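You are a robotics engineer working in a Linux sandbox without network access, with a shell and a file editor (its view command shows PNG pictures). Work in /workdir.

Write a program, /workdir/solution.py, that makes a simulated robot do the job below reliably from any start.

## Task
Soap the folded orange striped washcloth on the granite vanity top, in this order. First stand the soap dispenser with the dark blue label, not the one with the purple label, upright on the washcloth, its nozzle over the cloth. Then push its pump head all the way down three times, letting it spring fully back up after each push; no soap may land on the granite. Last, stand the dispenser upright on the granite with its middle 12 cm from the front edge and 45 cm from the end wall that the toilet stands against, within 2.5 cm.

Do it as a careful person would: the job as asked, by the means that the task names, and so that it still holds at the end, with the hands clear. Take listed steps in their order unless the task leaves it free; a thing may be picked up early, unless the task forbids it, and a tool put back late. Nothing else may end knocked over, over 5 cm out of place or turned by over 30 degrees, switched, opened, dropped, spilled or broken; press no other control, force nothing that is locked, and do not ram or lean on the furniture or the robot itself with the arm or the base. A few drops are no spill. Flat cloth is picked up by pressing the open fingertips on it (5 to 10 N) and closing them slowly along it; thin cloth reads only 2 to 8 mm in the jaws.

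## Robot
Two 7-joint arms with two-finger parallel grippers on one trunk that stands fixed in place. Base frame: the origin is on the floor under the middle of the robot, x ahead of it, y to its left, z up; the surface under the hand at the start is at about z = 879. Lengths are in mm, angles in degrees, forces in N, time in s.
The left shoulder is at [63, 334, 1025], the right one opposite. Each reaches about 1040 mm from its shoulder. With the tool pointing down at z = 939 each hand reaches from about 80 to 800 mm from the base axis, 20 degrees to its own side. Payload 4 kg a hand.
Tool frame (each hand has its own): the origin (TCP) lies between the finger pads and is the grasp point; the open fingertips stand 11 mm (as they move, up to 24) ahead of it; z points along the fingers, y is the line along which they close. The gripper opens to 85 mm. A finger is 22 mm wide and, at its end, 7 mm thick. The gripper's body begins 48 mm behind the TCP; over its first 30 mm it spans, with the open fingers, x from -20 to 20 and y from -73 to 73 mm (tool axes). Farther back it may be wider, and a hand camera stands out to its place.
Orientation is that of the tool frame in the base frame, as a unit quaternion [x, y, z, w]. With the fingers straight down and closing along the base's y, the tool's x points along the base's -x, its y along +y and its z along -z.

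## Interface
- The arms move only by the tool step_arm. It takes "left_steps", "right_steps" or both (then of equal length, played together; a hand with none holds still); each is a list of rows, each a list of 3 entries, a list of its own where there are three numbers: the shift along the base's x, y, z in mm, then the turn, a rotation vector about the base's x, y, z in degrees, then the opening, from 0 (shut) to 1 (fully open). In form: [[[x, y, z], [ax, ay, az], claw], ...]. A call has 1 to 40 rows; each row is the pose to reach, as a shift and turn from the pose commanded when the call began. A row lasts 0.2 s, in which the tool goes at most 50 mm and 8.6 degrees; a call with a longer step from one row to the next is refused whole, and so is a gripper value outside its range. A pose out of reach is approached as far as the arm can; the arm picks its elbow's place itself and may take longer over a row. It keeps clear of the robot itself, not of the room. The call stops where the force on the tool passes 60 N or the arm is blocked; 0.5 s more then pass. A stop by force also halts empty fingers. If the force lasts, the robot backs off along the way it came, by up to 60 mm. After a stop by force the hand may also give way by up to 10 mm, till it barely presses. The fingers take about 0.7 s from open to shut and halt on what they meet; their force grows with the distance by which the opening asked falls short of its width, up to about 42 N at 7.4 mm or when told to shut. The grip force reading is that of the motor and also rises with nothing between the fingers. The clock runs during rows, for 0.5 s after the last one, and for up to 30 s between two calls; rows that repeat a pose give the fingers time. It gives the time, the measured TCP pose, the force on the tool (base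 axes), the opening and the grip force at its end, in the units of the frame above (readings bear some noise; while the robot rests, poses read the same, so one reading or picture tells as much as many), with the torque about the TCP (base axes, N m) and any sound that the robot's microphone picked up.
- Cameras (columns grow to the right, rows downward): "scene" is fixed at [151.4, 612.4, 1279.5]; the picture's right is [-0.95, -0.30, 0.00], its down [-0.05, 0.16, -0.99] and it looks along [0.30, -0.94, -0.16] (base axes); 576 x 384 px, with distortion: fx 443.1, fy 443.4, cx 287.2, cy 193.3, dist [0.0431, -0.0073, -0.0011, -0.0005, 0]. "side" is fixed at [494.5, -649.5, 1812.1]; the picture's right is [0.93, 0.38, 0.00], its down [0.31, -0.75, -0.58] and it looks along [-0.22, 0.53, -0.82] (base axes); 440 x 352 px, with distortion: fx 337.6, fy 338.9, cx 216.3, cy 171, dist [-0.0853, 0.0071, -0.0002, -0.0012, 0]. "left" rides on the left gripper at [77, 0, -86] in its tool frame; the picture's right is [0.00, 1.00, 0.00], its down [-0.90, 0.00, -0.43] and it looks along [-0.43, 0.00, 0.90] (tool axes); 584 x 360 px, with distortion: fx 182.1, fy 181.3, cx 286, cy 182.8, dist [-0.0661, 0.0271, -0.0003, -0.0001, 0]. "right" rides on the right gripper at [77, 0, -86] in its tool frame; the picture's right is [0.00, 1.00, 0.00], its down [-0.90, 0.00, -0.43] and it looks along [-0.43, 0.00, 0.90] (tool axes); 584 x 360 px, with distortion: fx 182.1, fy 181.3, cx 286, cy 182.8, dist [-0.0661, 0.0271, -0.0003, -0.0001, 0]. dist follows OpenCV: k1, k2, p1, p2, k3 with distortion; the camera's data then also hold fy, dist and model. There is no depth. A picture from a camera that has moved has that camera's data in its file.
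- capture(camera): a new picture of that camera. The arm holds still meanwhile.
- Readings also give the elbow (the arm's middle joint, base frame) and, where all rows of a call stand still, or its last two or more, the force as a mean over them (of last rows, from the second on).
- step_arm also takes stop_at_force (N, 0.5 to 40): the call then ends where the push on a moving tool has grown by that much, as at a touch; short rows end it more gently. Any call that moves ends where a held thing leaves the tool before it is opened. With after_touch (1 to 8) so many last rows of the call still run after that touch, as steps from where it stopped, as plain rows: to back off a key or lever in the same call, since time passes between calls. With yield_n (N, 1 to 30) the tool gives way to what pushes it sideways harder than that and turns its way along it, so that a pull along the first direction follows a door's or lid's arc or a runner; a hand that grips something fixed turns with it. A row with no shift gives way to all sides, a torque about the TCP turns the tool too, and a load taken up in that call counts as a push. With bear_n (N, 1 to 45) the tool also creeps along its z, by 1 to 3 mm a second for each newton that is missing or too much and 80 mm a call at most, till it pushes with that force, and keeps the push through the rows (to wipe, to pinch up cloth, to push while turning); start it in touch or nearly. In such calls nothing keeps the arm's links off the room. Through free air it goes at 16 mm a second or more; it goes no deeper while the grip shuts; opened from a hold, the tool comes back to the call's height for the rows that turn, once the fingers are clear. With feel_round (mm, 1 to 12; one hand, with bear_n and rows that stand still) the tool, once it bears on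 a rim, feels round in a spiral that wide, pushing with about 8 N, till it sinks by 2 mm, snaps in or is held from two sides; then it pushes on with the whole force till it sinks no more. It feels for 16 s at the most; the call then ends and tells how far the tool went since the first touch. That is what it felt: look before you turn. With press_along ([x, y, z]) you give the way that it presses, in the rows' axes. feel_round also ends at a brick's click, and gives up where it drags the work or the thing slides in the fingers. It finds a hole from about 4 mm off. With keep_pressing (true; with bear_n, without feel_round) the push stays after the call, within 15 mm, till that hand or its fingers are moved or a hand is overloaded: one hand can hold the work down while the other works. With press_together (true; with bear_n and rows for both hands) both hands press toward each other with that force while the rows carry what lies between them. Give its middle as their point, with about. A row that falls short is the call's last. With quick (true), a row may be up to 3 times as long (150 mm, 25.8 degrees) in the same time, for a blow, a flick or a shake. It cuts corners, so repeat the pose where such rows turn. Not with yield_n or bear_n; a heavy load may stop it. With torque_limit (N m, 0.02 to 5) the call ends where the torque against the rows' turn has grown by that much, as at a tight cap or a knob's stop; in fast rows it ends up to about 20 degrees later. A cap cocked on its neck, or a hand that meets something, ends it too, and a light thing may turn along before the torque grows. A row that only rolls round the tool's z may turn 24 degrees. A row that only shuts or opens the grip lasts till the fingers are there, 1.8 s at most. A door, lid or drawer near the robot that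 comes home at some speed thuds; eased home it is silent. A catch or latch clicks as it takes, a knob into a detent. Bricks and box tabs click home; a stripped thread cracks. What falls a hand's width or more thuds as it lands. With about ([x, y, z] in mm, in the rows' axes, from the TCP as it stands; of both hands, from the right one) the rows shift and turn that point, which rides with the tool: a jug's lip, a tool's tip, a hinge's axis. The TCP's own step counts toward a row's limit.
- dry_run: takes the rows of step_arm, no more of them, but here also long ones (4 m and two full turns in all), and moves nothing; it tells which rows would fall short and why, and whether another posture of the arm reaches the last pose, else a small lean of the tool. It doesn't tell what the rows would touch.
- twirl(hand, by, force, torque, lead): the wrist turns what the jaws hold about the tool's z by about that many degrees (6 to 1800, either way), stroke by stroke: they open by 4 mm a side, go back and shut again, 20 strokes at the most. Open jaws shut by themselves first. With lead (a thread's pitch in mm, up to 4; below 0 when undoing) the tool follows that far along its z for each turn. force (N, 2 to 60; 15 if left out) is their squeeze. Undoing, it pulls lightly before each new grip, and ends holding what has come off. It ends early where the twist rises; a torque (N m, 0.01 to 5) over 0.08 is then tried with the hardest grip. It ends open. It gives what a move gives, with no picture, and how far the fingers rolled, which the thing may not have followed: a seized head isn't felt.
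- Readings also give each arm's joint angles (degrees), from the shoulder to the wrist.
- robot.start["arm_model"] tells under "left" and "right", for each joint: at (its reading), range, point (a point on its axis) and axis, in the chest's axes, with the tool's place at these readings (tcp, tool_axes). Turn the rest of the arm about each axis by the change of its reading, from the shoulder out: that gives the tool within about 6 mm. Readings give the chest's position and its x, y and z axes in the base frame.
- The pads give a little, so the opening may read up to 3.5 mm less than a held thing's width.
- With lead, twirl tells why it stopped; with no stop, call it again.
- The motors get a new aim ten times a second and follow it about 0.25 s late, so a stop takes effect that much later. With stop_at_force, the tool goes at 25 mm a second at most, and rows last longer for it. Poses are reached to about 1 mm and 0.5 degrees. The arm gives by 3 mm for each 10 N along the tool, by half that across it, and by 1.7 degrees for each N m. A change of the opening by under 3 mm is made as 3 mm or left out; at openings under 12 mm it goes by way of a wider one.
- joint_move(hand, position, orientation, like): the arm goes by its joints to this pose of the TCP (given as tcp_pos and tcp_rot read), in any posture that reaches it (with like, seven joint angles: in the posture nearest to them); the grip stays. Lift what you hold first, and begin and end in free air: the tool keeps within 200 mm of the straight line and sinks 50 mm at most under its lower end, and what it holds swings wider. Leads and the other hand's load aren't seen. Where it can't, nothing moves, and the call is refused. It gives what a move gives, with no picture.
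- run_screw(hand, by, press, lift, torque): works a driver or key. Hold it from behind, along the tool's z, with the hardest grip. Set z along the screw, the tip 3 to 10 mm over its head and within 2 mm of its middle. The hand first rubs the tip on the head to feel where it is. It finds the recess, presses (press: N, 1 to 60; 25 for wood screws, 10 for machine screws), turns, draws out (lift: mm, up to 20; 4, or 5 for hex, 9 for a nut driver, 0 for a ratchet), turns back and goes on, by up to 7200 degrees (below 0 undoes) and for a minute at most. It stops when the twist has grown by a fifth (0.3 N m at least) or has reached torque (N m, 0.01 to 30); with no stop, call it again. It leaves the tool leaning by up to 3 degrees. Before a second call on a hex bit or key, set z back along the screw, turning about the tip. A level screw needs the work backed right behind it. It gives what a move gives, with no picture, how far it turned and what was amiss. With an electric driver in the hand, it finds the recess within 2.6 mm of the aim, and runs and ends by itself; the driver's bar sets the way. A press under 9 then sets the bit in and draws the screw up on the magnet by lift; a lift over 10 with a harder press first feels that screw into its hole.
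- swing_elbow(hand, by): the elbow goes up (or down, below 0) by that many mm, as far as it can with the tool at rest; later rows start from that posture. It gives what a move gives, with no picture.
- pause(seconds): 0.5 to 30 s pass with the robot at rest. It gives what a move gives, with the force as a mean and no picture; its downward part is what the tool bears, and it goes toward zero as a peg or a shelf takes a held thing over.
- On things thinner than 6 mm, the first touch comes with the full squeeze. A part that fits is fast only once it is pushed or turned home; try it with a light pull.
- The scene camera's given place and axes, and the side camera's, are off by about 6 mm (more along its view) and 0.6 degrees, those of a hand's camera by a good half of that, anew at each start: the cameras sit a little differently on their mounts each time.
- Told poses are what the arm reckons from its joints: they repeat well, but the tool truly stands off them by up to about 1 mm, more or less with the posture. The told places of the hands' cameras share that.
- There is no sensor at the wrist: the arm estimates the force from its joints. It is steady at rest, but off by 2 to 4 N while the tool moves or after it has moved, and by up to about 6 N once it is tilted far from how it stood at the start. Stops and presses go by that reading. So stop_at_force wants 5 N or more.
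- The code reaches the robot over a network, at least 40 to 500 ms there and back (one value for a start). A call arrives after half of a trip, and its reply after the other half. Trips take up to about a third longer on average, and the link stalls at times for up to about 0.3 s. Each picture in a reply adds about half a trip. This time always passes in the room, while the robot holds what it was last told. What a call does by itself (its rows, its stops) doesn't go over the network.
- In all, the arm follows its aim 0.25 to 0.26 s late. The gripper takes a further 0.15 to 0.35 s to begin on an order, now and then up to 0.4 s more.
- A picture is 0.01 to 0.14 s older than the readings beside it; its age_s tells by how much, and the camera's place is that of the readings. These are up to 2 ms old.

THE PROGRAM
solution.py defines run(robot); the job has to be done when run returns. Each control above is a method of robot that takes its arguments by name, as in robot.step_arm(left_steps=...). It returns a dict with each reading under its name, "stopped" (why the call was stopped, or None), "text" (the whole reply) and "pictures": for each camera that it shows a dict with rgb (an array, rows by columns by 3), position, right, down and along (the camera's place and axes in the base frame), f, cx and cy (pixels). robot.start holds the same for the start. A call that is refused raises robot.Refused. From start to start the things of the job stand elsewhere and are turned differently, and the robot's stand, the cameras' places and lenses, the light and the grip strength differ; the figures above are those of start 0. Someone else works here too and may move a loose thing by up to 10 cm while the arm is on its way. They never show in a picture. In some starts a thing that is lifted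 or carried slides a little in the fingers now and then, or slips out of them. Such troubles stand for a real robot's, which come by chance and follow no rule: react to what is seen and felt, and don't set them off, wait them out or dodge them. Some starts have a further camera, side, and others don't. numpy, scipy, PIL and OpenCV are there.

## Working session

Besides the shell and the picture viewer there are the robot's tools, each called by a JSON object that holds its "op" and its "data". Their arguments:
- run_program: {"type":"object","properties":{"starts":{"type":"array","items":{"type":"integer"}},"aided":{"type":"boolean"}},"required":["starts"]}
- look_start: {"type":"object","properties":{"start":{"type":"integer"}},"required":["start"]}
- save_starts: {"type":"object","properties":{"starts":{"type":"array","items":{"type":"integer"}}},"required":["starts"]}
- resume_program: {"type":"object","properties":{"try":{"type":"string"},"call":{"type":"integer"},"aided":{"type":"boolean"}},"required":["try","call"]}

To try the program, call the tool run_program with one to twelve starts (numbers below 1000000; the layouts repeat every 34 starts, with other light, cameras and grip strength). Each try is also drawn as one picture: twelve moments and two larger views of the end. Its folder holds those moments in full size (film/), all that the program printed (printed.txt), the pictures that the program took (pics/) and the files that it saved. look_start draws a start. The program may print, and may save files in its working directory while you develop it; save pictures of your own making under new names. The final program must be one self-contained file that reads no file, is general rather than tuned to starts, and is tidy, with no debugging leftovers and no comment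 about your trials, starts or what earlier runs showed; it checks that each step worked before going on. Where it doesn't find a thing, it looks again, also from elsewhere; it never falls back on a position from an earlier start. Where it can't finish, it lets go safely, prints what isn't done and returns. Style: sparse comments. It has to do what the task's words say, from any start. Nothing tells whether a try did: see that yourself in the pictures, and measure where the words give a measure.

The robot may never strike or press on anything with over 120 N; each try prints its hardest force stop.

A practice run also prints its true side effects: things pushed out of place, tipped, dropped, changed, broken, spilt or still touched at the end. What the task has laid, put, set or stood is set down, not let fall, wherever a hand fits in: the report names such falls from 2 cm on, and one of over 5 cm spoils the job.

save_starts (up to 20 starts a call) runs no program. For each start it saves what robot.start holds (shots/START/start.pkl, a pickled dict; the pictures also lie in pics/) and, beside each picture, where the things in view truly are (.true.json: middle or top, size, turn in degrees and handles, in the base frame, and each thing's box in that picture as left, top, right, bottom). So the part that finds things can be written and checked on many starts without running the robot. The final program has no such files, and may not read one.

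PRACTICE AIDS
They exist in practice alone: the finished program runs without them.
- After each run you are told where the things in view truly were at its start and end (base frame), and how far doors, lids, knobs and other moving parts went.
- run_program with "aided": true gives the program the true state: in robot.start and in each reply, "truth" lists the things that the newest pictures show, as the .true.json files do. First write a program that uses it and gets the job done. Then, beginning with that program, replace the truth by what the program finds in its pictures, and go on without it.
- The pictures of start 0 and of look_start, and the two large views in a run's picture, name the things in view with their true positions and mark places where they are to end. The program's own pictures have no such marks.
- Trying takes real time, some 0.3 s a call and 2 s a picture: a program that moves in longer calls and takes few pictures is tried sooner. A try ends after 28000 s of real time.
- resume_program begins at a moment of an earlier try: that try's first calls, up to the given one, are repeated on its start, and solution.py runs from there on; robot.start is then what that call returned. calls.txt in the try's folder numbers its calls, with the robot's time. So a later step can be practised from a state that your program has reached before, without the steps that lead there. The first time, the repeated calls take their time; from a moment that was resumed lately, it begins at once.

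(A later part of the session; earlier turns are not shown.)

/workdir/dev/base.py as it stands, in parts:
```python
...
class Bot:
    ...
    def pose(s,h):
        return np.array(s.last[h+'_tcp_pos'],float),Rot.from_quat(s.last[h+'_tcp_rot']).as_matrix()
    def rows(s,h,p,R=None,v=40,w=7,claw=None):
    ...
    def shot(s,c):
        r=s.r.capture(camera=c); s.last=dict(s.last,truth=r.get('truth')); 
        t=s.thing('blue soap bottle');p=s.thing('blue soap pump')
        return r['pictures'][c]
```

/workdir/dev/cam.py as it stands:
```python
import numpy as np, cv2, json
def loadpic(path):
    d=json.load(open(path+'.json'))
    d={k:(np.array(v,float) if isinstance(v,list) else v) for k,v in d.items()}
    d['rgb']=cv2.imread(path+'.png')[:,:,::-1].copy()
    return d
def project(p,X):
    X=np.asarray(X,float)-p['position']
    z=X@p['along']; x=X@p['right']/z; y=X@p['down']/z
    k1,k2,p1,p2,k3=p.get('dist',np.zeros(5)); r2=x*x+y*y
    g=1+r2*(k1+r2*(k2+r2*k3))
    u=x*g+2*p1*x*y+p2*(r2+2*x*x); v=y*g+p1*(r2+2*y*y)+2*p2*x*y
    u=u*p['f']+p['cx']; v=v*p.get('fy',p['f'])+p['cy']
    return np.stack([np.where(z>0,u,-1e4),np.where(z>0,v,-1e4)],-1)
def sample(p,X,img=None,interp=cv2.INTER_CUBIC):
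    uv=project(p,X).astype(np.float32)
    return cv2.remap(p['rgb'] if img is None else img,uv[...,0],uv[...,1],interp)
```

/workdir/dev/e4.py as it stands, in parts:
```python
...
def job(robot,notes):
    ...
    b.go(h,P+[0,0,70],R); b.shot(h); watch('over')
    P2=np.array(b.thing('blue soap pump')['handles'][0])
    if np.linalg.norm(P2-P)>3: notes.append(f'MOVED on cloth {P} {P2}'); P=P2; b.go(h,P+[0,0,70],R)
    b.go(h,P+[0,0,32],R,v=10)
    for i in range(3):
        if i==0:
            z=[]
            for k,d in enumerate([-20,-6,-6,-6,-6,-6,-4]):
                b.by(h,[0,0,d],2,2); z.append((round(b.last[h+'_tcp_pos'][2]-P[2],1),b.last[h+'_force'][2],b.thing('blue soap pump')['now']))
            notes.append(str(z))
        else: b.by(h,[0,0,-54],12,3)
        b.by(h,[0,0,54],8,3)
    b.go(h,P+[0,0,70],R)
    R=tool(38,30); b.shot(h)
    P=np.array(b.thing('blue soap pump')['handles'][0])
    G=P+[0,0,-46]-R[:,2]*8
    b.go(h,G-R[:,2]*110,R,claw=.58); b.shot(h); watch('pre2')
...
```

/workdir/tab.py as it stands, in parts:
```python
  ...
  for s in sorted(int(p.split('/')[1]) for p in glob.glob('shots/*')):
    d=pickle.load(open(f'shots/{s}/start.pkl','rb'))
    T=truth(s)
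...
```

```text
truly, at the end (base frame, mm): blue soap bottle middle [401.0, -352.0, 961.0], turned -145.0 degrees; orange washcloth middle [385.0, -123.0, 890.0], its own corners [[475.0, -21.0, 882.0], [459.0, -18.0, 887.0], [459.0, -15.0, 893.0], [476.0, -38.0, 897.0]], 27% lying open; blue soap pump middle [396.0, -345.0, 1072.0], slid to -0.0 (shut 0.0, open 13.0); vanity top top [440.0, -380.0, 879.0], turned 180.0 degrees; paper towel roll middle [584.0, -564.0, 1023.0], turned 180.0 degrees; paper towel stand middle [584.0, -564.0, 1040.0], turned -145.0 degrees; bathroom spray trigger middle [594.0, 567.0, 1087.0], turned to -0.0 degrees (shut 0.0, open 22.0); wipes tub lid middle [507.0, 677.0, 1094.0], turned to -0.0 degrees (shut 0.0, open 120.0); wipes tub middle [508.0, 677.0, 984.0], turned -80.0 degrees; mini hair clip jaw middle [550.0, -90.0, 884.0], turned to -0.0 degrees (shut 0.0, open 55.0)
truly, parts that move: blue soap pump slides from 0 (shut) to 13 (open) mm: -0 at the start, -0 to 13 on the way, -0 at the end; mini hair clip jaw turns from 0 (shut) to 55 (open) degrees: -0 at the start, -0 to -0 on the way, -0 at the end; mini hair clip jaw turns from 0 (shut) to 55 (open) degrees: -0 at the start, -0 to -0 on the way, -0 at the end; lilac soap pump slides from 0 (shut) to 13 (open) mm: -0 at the start, -0 to -0 on the way, -0 at the end; bathroom spray trigger turns from 0 (shut) to 22 (open) degrees: -0 at the start, -0 to -0 on the way, -0 at the end; wipes tub lid turns from 0 (shut) to 120 (open) degrees: -0 at the start, -0 to -0 on the way, -0 at the end; cold faucet handle turns from 0 (shut) to 75 (open) degrees: 0 at the start, 0 to 0 on the way, -0 at the end; hot faucet handle turns from 0 (shut) to 75 (open) degrees: 0 at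 the start, 0 to 0 on the way, 0 at the end
MOVED 0 mini hair clip jaw [515. -42. 884.] [550. -90. 884.]
MOVED pre mini hair clip jaw [550. -90. 884.] [515. -42. 884.]
MOVED pre mini hair clip jaw [515. -42. 884.] [550. -90. 884.]
grip 26.9 39.8
MOVED leg1 mini hair clip jaw [550. -90. 884.] [515. -42. 884.]
MOVED leg1 mini hair clip jaw [515. -42. 884.] [550. -90. 884.]
MOVED leg1 mini hair clip jaw [550. -90. 884.] [515. -42. 884.]
MOVED leg1 mini hair clip jaw [515. -42. 884.] [550. -90. 884.]
MOVED leg1 mini hair clip jaw [550. -90. 884.] [515. -42. 884.]
MOVED leg1 mini hair clip jaw [515. -42. 884.] [550. -90. 884.]
MOVED leg1 mini hair clip jaw [550. -90. 884.] [515. -42. 884.]
MOVED leg1 mini hair clip jaw [515. -42. 884.] [550. -90. 884.]
MOVED placed mini hair clip jaw [550. -90. 884.] [515. -42. 884.]
MOVED placed mini hair clip jaw [515. -42. 884.] [550. -90. 884.]
oncloth {'name': 'blue soap bottle', 'centre': [385.0, -122.0, 979.0], 'size': [80.0, 51.0, 164.0], 'yaw': -145.0, 'tilt': 0, 'foot_top_z': [897.0, 1062.0]}
MOVED over mini hair clip jaw [550. -90. 884.] [515. -42. 884.]
MOVED over mini hair clip jaw [515. -42. 884.] [550. -90. 884.]
[(np.float64(16.1), 9.8, 2.8), (np.float64(12.3), 14.3, 5.3), (np.float64(9.0), 19.1, 7.7), (np.float64(6.1), 23.0, 10.2), (np.float64(2.7), 28.4, 12.9), (np.float64(2.2), 38.9, 13.0), (np.float64(1.9), 46.3, 13.0)]
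MOVED pre2 mini hair clip jaw [550. -90. 884.] [515. -42. 884.]
MOVED pre2 mini hair clip jaw [515. -42. 884.] [550. -90. 884.]
MOVED leg2 mini hair clip jaw [550. -90. 884.] [515. -42. 884.]
MOVED leg2 mini hair clip jaw [515. -42. 884.] [550. -90. 884.]
MOVED leg2 mini hair clip jaw [550. -90. 884.] [515. -42. 884.]
MOVED leg2 mini hair clip jaw [515. -42. 884.] [550. -90. 884.]
MOVED leg2 mini hair clip jaw [550. -90. 884.] [515. -42. 884.]
MOVED end mini hair clip jaw [515. -42. 884.] [550. -90. 884.]
end [ 1. -2. 82.]

start 46: the program ran to its end; ended at 87 s after 52 calls; force stops 0; side effects: none; picture: runs/009_start46/film.png
truly, at the start (base frame, mm): blue soap bottle middle [652.0, 165.0, 961.0], turned -145.0 degrees; orange washcloth middle [335.0, -73.0, 890.0], its own corners [[425.0, 29.0, 882.0], [409.0, 32.0, 887.0], [409.0, 35.0, 893.0], [426.0, 13.0, 897.0]], 27% lying open; blue soap pump middle [648.0, 171.0, 1072.0], slid to -0.0 (shut 0.0, open 13.0); vanity top top [390.0, -330.0, 879.0], turned 180.0 degrees; mini hair clip jaw middle [500.0, -40.0, 884.0], turned to -0.0 degrees (shut 0.0, open 55.0); lilac soap pump middle [684.0, 79.0, 1044.0], slid to -0.0 (shut 0.0, open 13.0); tall plastic cup middle [615.0, -26.0, 963.0], turned -125.0 degrees; mini hair clip jaw middle [465.0, 8.0, 884.0], turned to -0.0 degrees (shut 0.0, open 55.0)
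truly, at the end (base frame, mm): blue soap bottle middle [350.0, -300.0, 961.0], turned -145.0 degrees; orange washcloth middle [335.0, -73.0, 890.0], its own corners [[425.0, 29.0, 882.0], [409.0, 32.0, 887.0], [409.0, 35.0, 893.0], [426.0, 12.0, 897.0]], 27% lying open; blue soap pump middle [346.0, -293.0, 1072.0], slid to -0.0 (shut 0.0, open 13.0); vanity top top [390.0, -330.0, 879.0], turned 180.0 degrees; paper towel roll middle [534.0, -514.0, 1023.0], turned 180.0 degrees; paper towel stand middle [534.0, -514.0, 1040.0], turned -145.0 degrees; bathroom spray trigger middle [544.0, 618.0, 1087.0], turned to -0.0 degrees (shut 0.0, open 22.0); wipes tub lid middle [457.0, 727.0, 1094.0], turned to -0.0 degrees (shut 0.0, open 120.0); mini hair clip jaw middle [500.0, -40.0, 884.0], turned to -0.0 degrees (shut 0.0, open 55.0)
truly, parts that move: blue soap pump slides from 0 (shut) to 13 (open) mm: -0 at the start, -0 to 13 on the way, -0 at the end; mini hair clip jaw turns from 0 (shut) to 55 (open) degrees: -0 at the start, -0 to -0 on the way, -0 at the end; lilac soap pump slides from 0 (shut) to 13 (open) mm: -0 at the start, -0 to -0 on the way, -0 at the end; mini hair clip jaw turns from 0 (shut) to 55 (open) degrees: -0 at the start, -0 to -0 on the way, -0 at the end; bathroom spray trigger turns from 0 (shut) to 22 (open) degrees: -0 at the start, -0 to -0 on the way, -0 at the end; wipes tub lid turns from 0 (shut) to 120 (open) degrees: -0 at the start, -0 to -0 on the way, -0 at the end; cold faucet handle turns from 0 (shut) to 75 (open) degrees: 0 at the start, 0 to 0 on the way, 0 at the end; sink drain lift rod slides from 0 (shut) to 24 (open) mm: -0 at the start, -0 to -0 on the way, -0 at the end
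MOVED 0 mini hair clip jaw [500. -40. 884.] [465.   8. 884.]
MOVED pre mini hair clip jaw [465.   8. 884.] [500. -40. 884.]
grip 26.9 21.7
MOVED leg1 mini hair clip jaw [500. -40. 884.] [465.   8. 884.]
MOVED leg1 mini hair clip jaw [465.   8. 884.] [500. -40. 884.]
MOVED leg1 mini hair clip jaw [500. -40. 884.] [465.   8. 884.]
MOVED leg1 mini hair clip jaw [465.   8. 884.] [500. -40. 884.]
MOVED leg1 mini hair clip jaw [500. -40. 884.] [465.   8. 884.]
MOVED leg1 mini hair clip jaw [465.   8. 884.] [500. -40. 884.]
MOVED leg1 mini hair clip jaw [500. -40. 884.] [465.   8. 884.]
MOVED leg1 mini hair clip jaw [465.   8. 884.] [500. -40. 884.]
MOVED placed mini hair clip jaw [500. -40. 884.] [465.   8. 884.]
MOVED placed mini hair clip jaw [465.   8. 884.] [500. -40. 884.]
oncloth {'name': 'blue soap bottle', 'centre': [335.0, -73.0, 979.0], 'size': [80.0, 51.0, 164.0], 'yaw': -145.0, 'tilt': 0, 'foot_top_z': [897.0, 1062.0]}
MOVED over mini hair clip jaw [500. -40. 884.] [465.   8. 884.]
MOVED over mini hair clip jaw [465.   8. 884.] [500. -40. 884.]
[(np.float64(16.1), 10.2, 2.8), (np.float64(12.6), 14.7, 5.2), (np.float64(9.0), 19.3, 8.1), (np.float64(5.8), 23.8, 10.7), (np.float64(2.7), 29.8, 13.0), (np.float64(2.3), 40.4, 13.0), (np.float64(2.1), 48.2, 13.0)]
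MOVED pre2 mini hair clip jaw [500. -40. 884.] [465.   8. 884.]
MOVED pre2 mini hair clip jaw [465.   8. 884.] [500. -40. 884.]
MOVED leg2 mini hair clip jaw [500. -40. 884.] [465.   8. 884.]
MOVED leg2 mini hair clip jaw [465.   8. 884.] [500. -40. 884.]
MOVED leg2 mini hair clip jaw [500. -40. 884.] [465.   8. 884.]
MOVED leg2 mini hair clip jaw [465.   8. 884.] [500. -40. 884.]
MOVED leg2 mini hair clip jaw [500. -40. 884.] [465.   8. 884.]
MOVED end mini hair clip jaw [465.   8. 884.] [500. -40. 884.]
end [ 0.  0. 82.]
```

```bash
cd /workdir; python3 - <<'E'
import sys,pickle; sys.path.insert(0,'dev')
from cam import *
from scipy.spatial.transform import Rotation as Rot
out=[]
for s,cam,h,ax in [(1,'scene','left',0),(0,'scene','left',0),(11,'scene','left',1),(3,'side','left',1)]:
    d=pickle.load(open(f'shots/{s}/start.pkl','rb')); p=d['pictures'][cam]
    P=np.array(d[h+'_tcp_pos']); R=Rot.from_quat(d[h+'_tcp_rot']).as_matrix()
    v=R.T@(P-p['position']); print(s,v/np.linalg.norm(v),np.linalg.norm(v))
    a,z=np.meshgrid(np.arange(-130,130,.6),np.arange(-260,40,.6))
    im=sample(p,P+a[...,None]*R[:,ax]+z[...,None]*R[:,2]).copy()
    im=(255*(im/255.)**.55).astype(np.uint8)
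    for zz in range(-240,41,20):
        y=int((zz+260)/.6); cv2.putText(im,str(zz),(0,y+4),0,.4,(255,0,0))
        for ss in range(-100,121,20): cv2.circle(im,(int((ss+130)/.6),y),2 if ss==0 else 1,(255,0,0),-1)
    out.append(im)
cv2.imwrite('pics/a.png',np.hstack(out)[:,:,::-1])
E
```

```text
1 [ 0.20088081 -0.95169587  0.23221084] 542.6103205800642
0 [-0.3649483  -0.9289515   0.06214371] 604.6803866506668
11 [-0.78696992 -0.60329047  0.12930183] 564.570500469162
3 [0.80920858 0.33099405 0.48541158] 1171.4407752848629
```

View /workdir/pics/a.png

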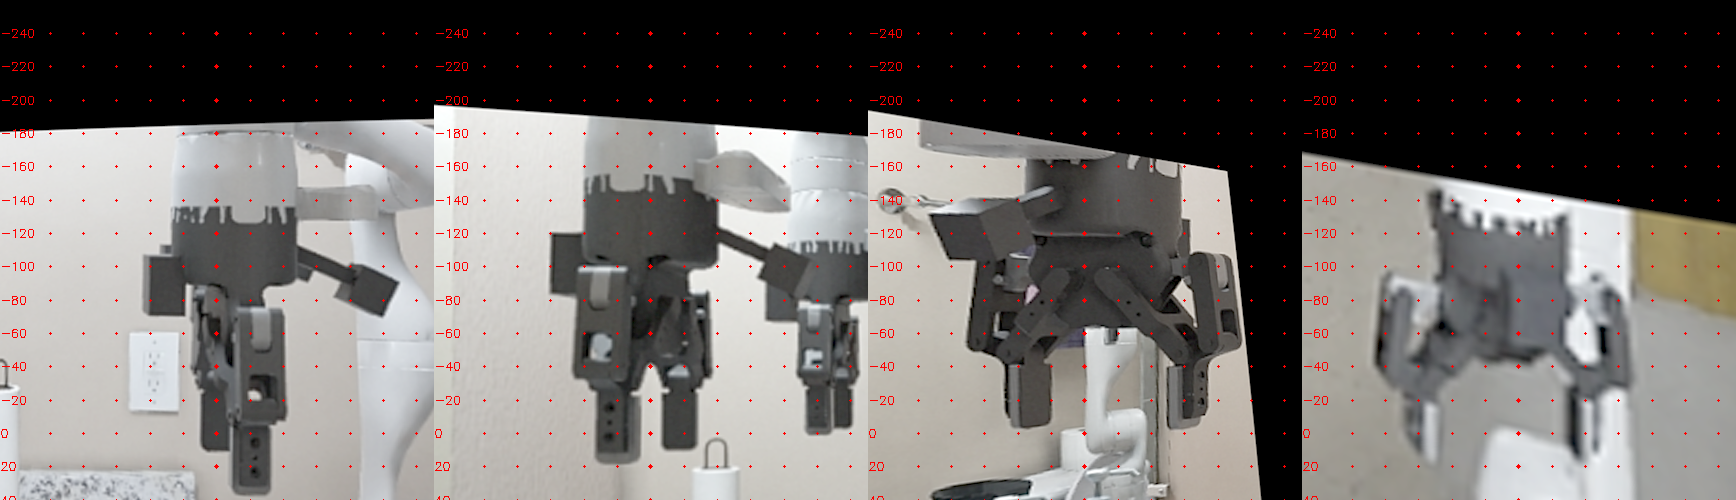

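```bash
cd /workdir; ls; ls dev runs; cat dev/base.py; cat dev/e4.py; cat dev/cam.py; cat tab.py
```

```text
dev
pics
runs
shots
solution.py
start0
tab.py
dev:
base.py
cam.py
e1.py
e2.py
e3.py
e4.py

runs:
003_start9
004_start12
005_start12
006_start12
007_start12
008_start12
009_start34
009_start35
009_start36
009_start38
009_start39
009_start40
009_start41
009_start42
009_start43
009_start44
009_start45
009_start46
import numpy as np, cv2, time, pickle
from scipy.spatial.transform import Rotation as Rot
def tool(az, tilt):
    a,t=np.radians(az),np.radians(tilt)
    z=np.array([np.cos(a)*np.sin(t),np.sin(a)*np.sin(t),-np.cos(t)])
    y=-np.array([-np.sin(a),np.cos(a),0])
    return np.column_stack([np.cross(y,z),y,z])
class Bot:
    def __init__(s,robot):
        s.r=robot; s.last=robot.start; s.claw={h:(1.0 if s.last[h+'_opening']>80 else 0.0) for h in('left','right')}
    def pose(s,h):
        return np.array(s.last[h+'_tcp_pos'],float),Rot.from_quat(s.last[h+'_tcp_rot']).as_matrix()
    def rows(s,h,p,R=None,v=40,w=7,claw=None):
        p0,R0=s.pose(h)
        d=np.array(p,float)-p0
        rv=np.zeros(3) if R is None else np.degrees(Rot.from_matrix(R@R0.T).as_rotvec())
        n=int(max(1,np.ceil(np.linalg.norm(d)/v),np.ceil(np.linalg.norm(rv)/w)))
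        if claw is not None: s.claw[h]=claw
        return [[list(d*i/n),list(rv*i/n),s.claw[h]] for i in range(1,n+1)]
    def go(s,h,p,R=None,v=40,w=7,claw=None,**k):
        rows=s.rows(h,p,R,v,w,claw)
        s.last=s.r.step_arm(**{h+'_steps':rows},**k)
        s.show(h,'go')
        return s.last
    def by(s,h,d,n=1,hold=0,**k):
        d=np.array(d,float)
        s.last=s.r.step_arm(**{h+'_steps':[[list(d*min(i,n)/n),[0,0,0],s.claw[h]] for i in range(1,n+1+hold)]},**k)
        s.show(h,'by')
    def flip(s,h,deg=180):
        n=int(np.ceil(abs(deg)/20))
        s.last=s.r.step_arm(**{h+'_steps':[[[0,0,0],[0,0,deg*i/n],s.claw[h]] for i in range(1,n+1)]}); s.show(h,'flip')
    def grip(s,h,c):
        s.claw[h]=c
        s.last=s.r.step_arm(**{h+'_steps':[[[0,0,0],[0,0,0],c]]})
        s.show(h,'grip')
    def show(s,h,tag):
        l=s.last
        extra=[x for x in l['text'].split('\n') if not x.startswith(('left_','right_','chest','time_s','right joints','left joints'))]
        print(tag,h,l['time_s'],l[h+'_tcp_pos'],'F',l[h+'_force'],'T',l[h+'_wrist_torque'],'o',l[h+'_opening'],l[h+'_grip_force'],'q',np.round(l[h+'_joint angles']).astype(int),l['stopped'] or '',extra or '')
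        t=s.thing('blue soap bottle');p=s.thing('blue soap pump')
        if t: print('      B',t['centre'],t['yaw'],t['tilt'],t['foot_top_z'],p and (p['handles'],p['now']))
        assert 'out of reach' not in l['text']
    def thing(s,n,rep=None):
        t=(rep or s.last).get('truth')
        for x in t or []:
            if x['name']==n: return x
    def shot(s,c):
        r=s.r.capture(camera=c); s.last=dict(s.last,truth=r.get('truth')); 
        t=s.thing('blue soap bottle');p=s.thing('blue soap pump')
        return r['pictures'][c]
import io, contextlib
def run(robot):
    log=open('log.txt','w')
    notes=[]
    try:
        with contextlib.redirect_stdout(log): job(robot,notes)
    finally:
        log.close()
        print('\n'.join(notes))
def job(robot,notes):
    b=Bot(robot); h='right'
    seen={}
    def watch(tag):
        for t in b.last.get('truth') or []:
            if 'centre' in t and not t['name'].startswith('blue'):
                c=np.array(t['centre'])
                if t['name'] in seen and np.linalg.norm(c-seen[t['name']])>3: notes.append(f"MOVED {tag} {t['name']} {seen[t['name']]} {c}")
                seen[t['name']]=c
    def bot():
        t=b.thing('blue soap bottle'); return np.array(t['centre']),t
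    V=b.thing('vanity top')['top']; goal=np.array([V[0]-40,V[1]+30,879])
    watch('0')
    B,_=bot()
    C=np.array(b.thing('orange washcloth')['centre'])
    b.flip('left',150); b.go('left',[330,380,1250],tool(0,15))
    b.flip(h,-150)
    R=tool(38,40)
    for i in range(6):
        G=B+[0,0,73]-R[:,2]*8
        b.go(h,G-R[:,2]*90,R,claw=.58); b.shot(h); watch('pre')
        B2,t=bot()
        if np.linalg.norm(B2-B)<3:
            b.go(h,G,R,v=15); b.shot(h)
            B2,t=bot()
            if np.linalg.norm(B2-B)<3: break
            b.go(h,G-R[:,2]*90,R)
        notes.append(f"MOVED bottle {i} t={b.last['time_s']} {B} {B2} {t['yaw']}"); B=B2
    b.grip(h,0); notes.append(f"grip {b.last[h+'_opening']} {b.last[h+'_grip_force']}")
    def carry(pts,tag):
        rel=bot()[0]-b.pose(h)[0]
        for p in pts:
            b.go(h,p,R,v=20); b.shot(h); watch(tag)
            if not b.thing('blue soap bottle'): b.shot('side')
            r2=bot()[0]-b.pose(h)[0]
            if np.linalg.norm(r2-rel)>2.5 or b.last['stopped']:
                notes.append(f"SLIP {tag} t={b.last['time_s']} {np.round(r2-rel,1)} tilt {bot()[1]['tilt']} o={b.last[h+'_opening']} g={b.last[h+'_grip_force']} {b.last['stopped']}")
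                if b.last[h+'_opening']<5: return False
            rel=r2
        return True
    E=G-B+C; E[2]=G[2]+40
    M=G+[-60,-60,40] if B[0]>560 else G+[0,0,40]
    if not carry([G+[0,0,40],M,(M+E)/2,E],'leg1'): return
    b.by(h,[0,0,-35],10,stop_at_force=6)
    b.grip(h,.58); b.by(h,-R[:,2]*90,4); b.shot(h); watch('placed')
    notes.append(f"oncloth {bot()[1]}")
    p0,_=b.pose(h)
    P=np.array(b.thing('blue soap pump')['handles'][0])
    R=tool(38,0)
    b.go(h,[p0[0],p0[1],P[2]+90],tool(38,20),claw=0)
    b.go(h,P+[0,0,70],R); b.shot(h); watch('over')
    P2=np.array(b.thing('blue soap pump')['handles'][0])
    if np.linalg.norm(P2-P)>3: notes.append(f'MOVED on cloth {P} {P2}'); P=P2; b.go(h,P+[0,0,70],R)
    b.go(h,P+[0,0,32],R,v=10)
    for i in range(3):
        if i==0:
            z=[]
            for k,d in enumerate([-20,-6,-6,-6,-6,-6,-4]):
                b.by(h,[0,0,d],2,2); z.append((round(b.last[h+'_tcp_pos'][2]-P[2],1),b.last[h+'_force'][2],b.thing('blue soap pump')['now']))
            notes.append(str(z))
        else: b.by(h,[0,0,-54],12,3)
        b.by(h,[0,0,54],8,3)
    b.go(h,P+[0,0,70],R)
    R=tool(38,30); b.shot(h)
    P=np.array(b.thing('blue soap pump')['handles'][0])
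    G=P+[0,0,-46]-R[:,2]*8
    b.go(h,G-R[:,2]*110,R,claw=.58); b.shot(h); watch('pre2')
    P2=np.array(b.thing('blue soap pump')['handles'][0])
    if np.linalg.norm(P2-P)>3: notes.append(f'MOVED on cloth2 {P} {P2}'); return
    b.go(h,G,R,v=15); b.grip(h,0)
    E=goal+[0,0,155+35]-R[:,2]*8
    if not carry([G+[0,0,17],(G+[0,0,17]+E)/2,E],'leg2'): return
    b.by(h,[0,0,-45],10,stop_at_force=6)
    b.grip(h,.58)
    b.by(h,-R[:,2]*110,4); b.shot(h); watch('end')
    notes.append(f"end {bot()[0]-goal}")
import numpy as np, cv2, json
def loadpic(path):
    d=json.load(open(path+'.json'))
    d={k:(np.array(v,float) if isinstance(v,list) else v) for k,v in d.items()}
    d['rgb']=cv2.imread(path+'.png')[:,:,::-1].copy()
    return d
def project(p,X):
    X=np.asarray(X,float)-p['position']
    z=X@p['along']; x=X@p['right']/z; y=X@p['down']/z
    k1,k2,p1,p2,k3=p.get('dist',np.zeros(5)); r2=x*x+y*y
    g=1+r2*(k1+r2*(k2+r2*k3))
    u=x*g+2*p1*x*y+p2*(r2+2*x*x); v=y*g+p1*(r2+2*y*y)+2*p2*x*y
    u=u*p['f']+p['cx']; v=v*p.get('fy',p['f'])+p['cy']
    return np.stack([np.where(z>0,u,-1e4),np.where(z>0,v,-1e4)],-1)
def sample(p,X,img=None,interp=cv2.INTER_CUBIC):
    uv=project(p,X).astype(np.float32)
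    return cv2.remap(p['rgb'] if img is None else img,uv[...,0],uv[...,1],interp)
import pickle, json, glob, sys, numpy as np
def truth(s):
    T={}
    for f in glob.glob(f'shots/{s}/pics/*.true.json'):
        for t in json.load(open(f))['things']: T[t['name']]=t
    return T
if __name__=='__main__':
  for s in sorted(int(p.split('/')[1]) for p in glob.glob('shots/*')):
    d=pickle.load(open(f'shots/{s}/start.pkl','rb'))
    T=truth(s)
    b=T.get('blue soap bottle');p=T.get('blue soap pump');c=T.get('orange washcloth');v=T.get('vanity top');l=T.get('lilac soap pump');cup=T.get('tall plastic cup')
    a=np.radians(v['yaw']-180);R=np.array([[np.cos(a),np.sin(a)],[-np.sin(a),np.cos(a)]])
    o=np.array(v['top'][:2])
    f=lambda q: None if q is None else tuple(int(x) for x in np.round(R@(np.array(q[:2])-o)+[160,420]))
    print(s,len(d['pictures']),'van',v['top'][:2],v['yaw'],'B',b and b['centre'][:2],b and (f(b['centre']),b['yaw']-v['yaw']+180,b['foot_top_z'][0]),'C',c and f(c['centre']),'L',l and f(l['handles'][0]),'cup',cup and f(cup['centre']),'LT',np.round(d['left_tcp_pos']).astype(int),'RT',np.round(d['right_tcp_pos']).astype(int))
```

```bash
cd /workdir; python3 tab.py | cut -c1-260; ls runs/009_start38 runs/009_start38/pics; cat shots/0/pics/000_right.true.json | python3 -c "
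import json,sys
d=json.load(sys.stdin)
for t in d['things']: print(t)"
```

```text
0 4 van [390.0, -380.0] 180.0 B [429.0, 40.0] ((199, 840), -145.0, 879.0) C (105, 677) L (460, 824) cup (385, 724) LT [ 373   51 1241] RT [ 318 -201 1241]
1 4 van [390.0, -330.0] 180.0 B [458.0, 87.0] ((228, 837), -145.0, 879.0) C (105, 677) L (460, 824) cup (385, 724) LT [ 362  102 1241] RT [ 308 -217 1241]
2 4 van [390.0, -330.0] 180.0 B [633.0, 210.0] ((403, 960), -144.0, 879.0) C (105, 677) L (460, 824) cup (385, 724) LT [ 348  141 1241] RT [ 355 -124 1240]
3 4 van [1004.0, -99.0] -135.0 B [770.0, 251.0] ((242, 833), 215.0, 879.0) C (105, 677) L None cup None LT [ 325  189 1241] RT [ 352 -131 1241]
4 4 van [390.0, -330.0] 180.0 B [682.0, 176.0] ((452, 926), -145.0, 879.0) C (105, 677) L (460, 824) cup (385, 724) LT [ 340  162 1241] RT [ 338 -164 1240]
5 4 van [390.0, -330.0] 180.0 B [634.0, 217.0] ((404, 967), -143.0, 879.0) C (105, 677) L (460, 824) cup (385, 724) LT [ 326  187 1241] RT [ 362 -103 1241]
6 4 van [390.0, -380.0] 180.0 B [633.0, 169.0] ((403, 969), -145.0, 879.0) C (105, 677) L (460, 824) cup (385, 724) LT [ 359  113 1241] RT [ 336 -168 1242]
7 4 van [390.0, -380.0] 180.0 B [652.0, 115.0] ((422, 915), -145.0, 879.0) C (105, 677) L None cup (385, 724) LT [ 342  537 1240] RT [ 318 -202 1241]
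8 4 van [440.0, -380.0] 180.0 B [702.0, 115.0] ((422, 915), -145.0, 879.0) C (105, 677) L (460, 824) cup (385, 724) LT [ 356  121 1240] RT [ 345 -151 1240]
9 4 van [390.0, -330.0] 180.0 B [652.0, 165.0] ((422, 915), -145.0, 879.0) C (105, 677) L (460, 824) cup (385, 724) LT [ 342  158 1240] RT [ 355 -124 1240]
10 4 van [390.0, -380.0] 180.0 B [652.0, 115.0] ((422, 915), -145.0, 879.0) C (105, 677) L (460, 824) cup (385, 724) LT [ 357  120 1266] RT [ 316 -205 1240]
11 4 van [440.0, -380.0] 180.0 B [702.0, 115.0] ((422, 915), -145.0, 879.0) C (105, 677) L None cup None LT [ 339  540 1240] RT [ 316 -205 1240]
12 4 van [390.0, -330.0] 180.0 B [652.0, 165.0] ((422, 915), -145.0, 879.0) C (105, 677) L (460, 824) cup (385, 724) LT [ 358  117 1240] RT [ 353 -130 1240]
13 4 van [390.0, -380.0] 180.0 B [652.0, 115.0] ((422, 915), -145.0, 879.0) C (105, 677) L (460, 824) cup (385, 724) LT [ 368   78 1240] RT [ 324 -191 1272]
14 4 van [440.0, -380.0] 180.0 B [702.0, 115.0] ((422, 915), -145.0, 879.0) C (105, 677) L (460, 824) cup (385, 724) LT [ 368   73 1240] RT [ 316 -204 1269]
15 4 van [390.0, -330.0] 180.0 B [652.0, 165.0] ((422, 915), -145.0, 879.0) C (105, 677) L None cup (385, 724) LT [ 321  564 1240] RT [ 338 -165 1240]
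16 4 van [440.0, -380.0] 180.0 B [702.0, 115.0] ((422, 915), -145.0, 879.0) C (105, 677) L (460, 824) cup None LT [ 352  134 1240] RT [ 312 -211 1240]
17 4 van [390.0, -330.0] 180.0 B [652.0, 165.0] ((422, 915), -145.0, 879.0) C (105, 677) L None cup (385, 724) LT [ 320  564 1240] RT [ 327 -186 1240]
18 4 van [390.0, -330.0] 180.0 B [652.0, 165.0] ((422, 915), -145.0, 879.0) C (105, 677) L (460, 824) cup (385, 724) LT [ 362  105 1241] RT [ 336 -169 1240]
19 4 van [390.0, -330.0] 180.0 B [652.0, 165.0] ((422, 915), -145.0, 879.0) C (105, 677) L (460, 824) cup (385, 724) LT [ 336  168 1240] RT [ 354 -129 1240]
20 4 van [390.0, -330.0] 180.0 B [652.0, 165.0] ((422, 915), -145.0, 879.0) C (105, 677) L (460, 824) cup (385, 724) LT [ 320  564 1240] RT [ 356 -122 1240]
21 4 van [390.0, -330.0] 180.0 B [652.0, 165.0] ((422, 915), -145.0, 879.0) C (105, 677) L None cup (385, 724) LT [ 321  564 1240] RT [ 344 -154 1239]
22 4 van [390.0, -330.0] 180.0 B [652.0, 165.0] ((422, 915), -145.0, 879.0) C (105, 677) L (460, 824) cup (385, 724) LT [ 352  133 1268] RT [ 338 -166 1240]
23 4 van [390.0, -330.0] 180.0 B [652.0, 165.0] ((422, 915), -145.0, 879.0) C (105, 677) L (460, 824) cup (385, 724) LT [ 341  159 1240] RT [ 336 -170 1240]
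24 4 van [390.0, -330.0] 180.0 B [652.0, 165.0] ((422, 915), -145.0, 879.0) C (105, 677) L (460, 824) cup (385, 724) LT [ 344  154 1240] RT [ 348 -144 1240]
25 4 van [390.0, -330.0] 180.0 B [652.0, 165.0] ((422, 915), -145.0, 879.0) C (105, 677) L (460, 824) cup (385, 724) LT [ 320  564 1240] RT [ 355 -123 1267]
26 4 van [390.0, -330.0] 180.0 B [652.0, 165.0] ((422, 915), -145.0, 879.0) C (105, 677) L None cup (385, 724) LT [ 320  564 1240] RT [ 331 -179 1240]
27 4 van [390.0, -330.0] 180.0 B [652.0, 165.0] ((422, 915), -145.0, 879.0) C (105, 677) L (460, 824) cup (385, 724) LT [ 358  117 1262] RT [ 353 -129 1240]
28 4 van [390.0, -330.0] 180.0 B [652.0, 165.0] ((422, 915), -145.0, 879.0) C (105, 677) L (460, 824) cup (385, 724) LT [ 321  563 1240] RT [ 349 -142 1240]
29 4 van [390.0, -330.0] 180.0 B [652.0, 165.0] ((422, 915), -145.0, 879.0) C (105, 677) L None cup (385, 724) LT [ 320  564 1240] RT [ 351 -134 1262]
30 4 van [390.0, -330.0] 180.0 B [652.0, 165.0] ((422, 915), -145.0, 879.0) C (105, 677) L (460, 824) cup (385, 724) LT [ 343  153 1240] RT [ 356 -122 1240]
31 4 van [390.0, -330.0] 180.0 B [652.0, 165.0] ((422, 915), -145.0, 879.0) C (105, 677) L (460, 824) cup (385, 724) LT [ 336  170 1261] RT [ 337 -167 1240]
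32 4 van [390.0, -330.0] 180.0 B [652.0, 165.0] ((422, 915), -145.0, 879.0) C (105, 677) L None cup (385, 724) LT [ 320  564 1240] RT [ 342 -157 1240]
33 4 van [390.0, -330.0] 180.0 B [652.0, 165.0] ((422, 915), -145.0, 879.0) C (105, 677) L (460, 824) cup (385, 724) LT [ 345  149 1269] RT [ 342 -157 1240]
runs/009_start38:
calls.txt
film
film.png
log.txt
pics
printed.txt
solution.py

runs/009_start38/pics:
000_left.json
000_left.png
000_right.json
000_right.png
000_scene.json
000_scene.png
000_side.json
000_side.png
{'name': 'blue soap bottle', 'centre': [429.0, 40.0, 961.0], 'size': [80.0, 51.0, 164.0], 'yaw': -145.0, 'tilt': 0, 'foot_top_z': [879.0, 1043.0], 'box': [366, 163, 419, 215]}
{'name': 'orange washcloth', 'centre': [335.0, -123.0, 890.0], 'corners': [[249.0, -217.0, 882.0], [429.0, -218.0, 897.0], [425.0, -21.0, 882.0], [242.0, -34.0, 900.0]], 'top_z': 913.0, 'own_corners': [[425.0, -21.0, 882.0], [409.0, -18.0, 887.0], [409.0, -15.0, 893.0], [426.0, -37.0, 897.0]], 'lies_open': 0.27, 'box': [275, 96, 366, 180]}
{'name': 'blue soap pump', 'centre': [424.0, 46.0, 1072.0], 'handles': [[429.0, 40.0, 1080.0]], 'moves': 'slides', 'axis': [0.0, 0.0, -1.0], 'now': -0.0, 'shut_open': [0.0, 13.0], 'box': [411, 203, 448, 226]}
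{'name': 'vanity top', 'top': [390.0, -380.0, 879.0], 'size': [260.0, 240.0], 'yaw': 180.0}
{'name': 'lilac soap pump', 'centre': [684.0, 29.0, 1044.0], 'handles': [[690.0, 24.0, 1052.0]], 'moves': 'slides', 'axis': [0.0, 0.0, -1.0], 'now': -0.0, 'shut_open': [0.0, 13.0]}
{'name': 'tall plastic cup', 'centre': [615.0, -76.0, 963.0], 'size': [106.0, 103.0, 168.0], 'yaw': -125.0, 'tilt': 0, 'foot_top_z': [879.0, 1047.0], 'box': [314, 221, 362, 291]}
{'name': 'lilac soap bottle', 'centre': [690.0, 24.0, 947.0], 'size': [80.0, 51.0, 136.0], 'yaw': -130.0, 'tilt': 0, 'foot_top_z': [879.0, 1015.0]}
```

View /workdir/start0/pics/000_side.png

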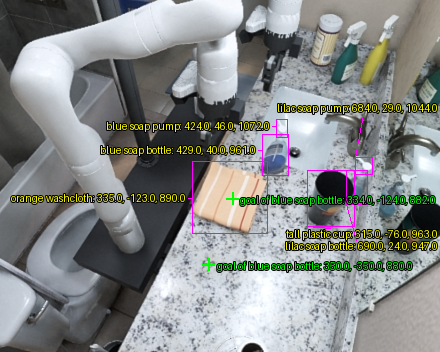

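```bash
cd /workdir; ls runs/005_start12/pics runs/009_start44/pics runs/009_start34/pics runs/003_start9/pics| head -120; python3 - <<'E'
import cv2,numpy as np,glob
ims=[cv2.imread(f'shots/{s}/pics/000_{c}.png') for s in (0,3,9) for c in ('left','right')]
cv2.imwrite('pics/a.png',np.vstack([np.hstack(ims[i:i+2]) for i in (0,2,4)]))
E
```

```text
runs/003_start9/pics:
000_left.json
000_left.png
000_right.json
000_right.png
000_scene.json
000_scene.png
000_side.json
000_side.png
004_left.json
004_left.png
008_left.json
008_left.png
011_left.json
011_left.png
015_left.json
015_left.png
019_left.json
019_left.png
022_left.json
022_left.png
026_left.json
026_left.png
029_left.json
029_left.png
030_scene.json
030_scene.png
031_side.json
031_side.png

runs/005_start12/pics:
000_left.json
000_left.png
000_right.json
000_right.png
000_scene.json
000_scene.png
000_side.json
000_side.png
007_right.json
007_right.png
009_right.json
009_right.png
012_right.json
012_right.png
014_right.json
014_right.png
016_right.json
016_right.png
021_right.json
021_right.png
022_side.json
022_side.png
033_right.json
033_right.png
035_right.json
035_right.png
038_right.json
038_right.png
040_right.json
040_right.png
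041_side.json
041_side.png
042_scene.json
042_scene.png

runs/009_start34/pics:
000_left.json
000_left.png
000_right.json
000_right.png
000_scene.json
000_scene.png
000_side.json
000_side.png
007_right.json
007_right.png
009_right.json
009_right.png
013_right.json
013_right.png
015_right.json
015_right.png
017_right.json
017_right.png
020_right.json
020_right.png
025_right.json
025_right.png
028_right.json
028_right.png
048_right.json
048_right.png
051_right.json
051_right.png
056_right.json
056_right.png
058_right.json
058_right.png
061_right.json
061_right.png
066_right.json
066_right.png

runs/009_start44/pics:
000_left.json
000_left.png
000_right.json
000_right.png
000_scene.json
000_scene.png
000_side.json
000_side.png
007_right.json
007_right.png
009_right.json
009_right.png
013_right.json
013_right.png
015_right.json
```

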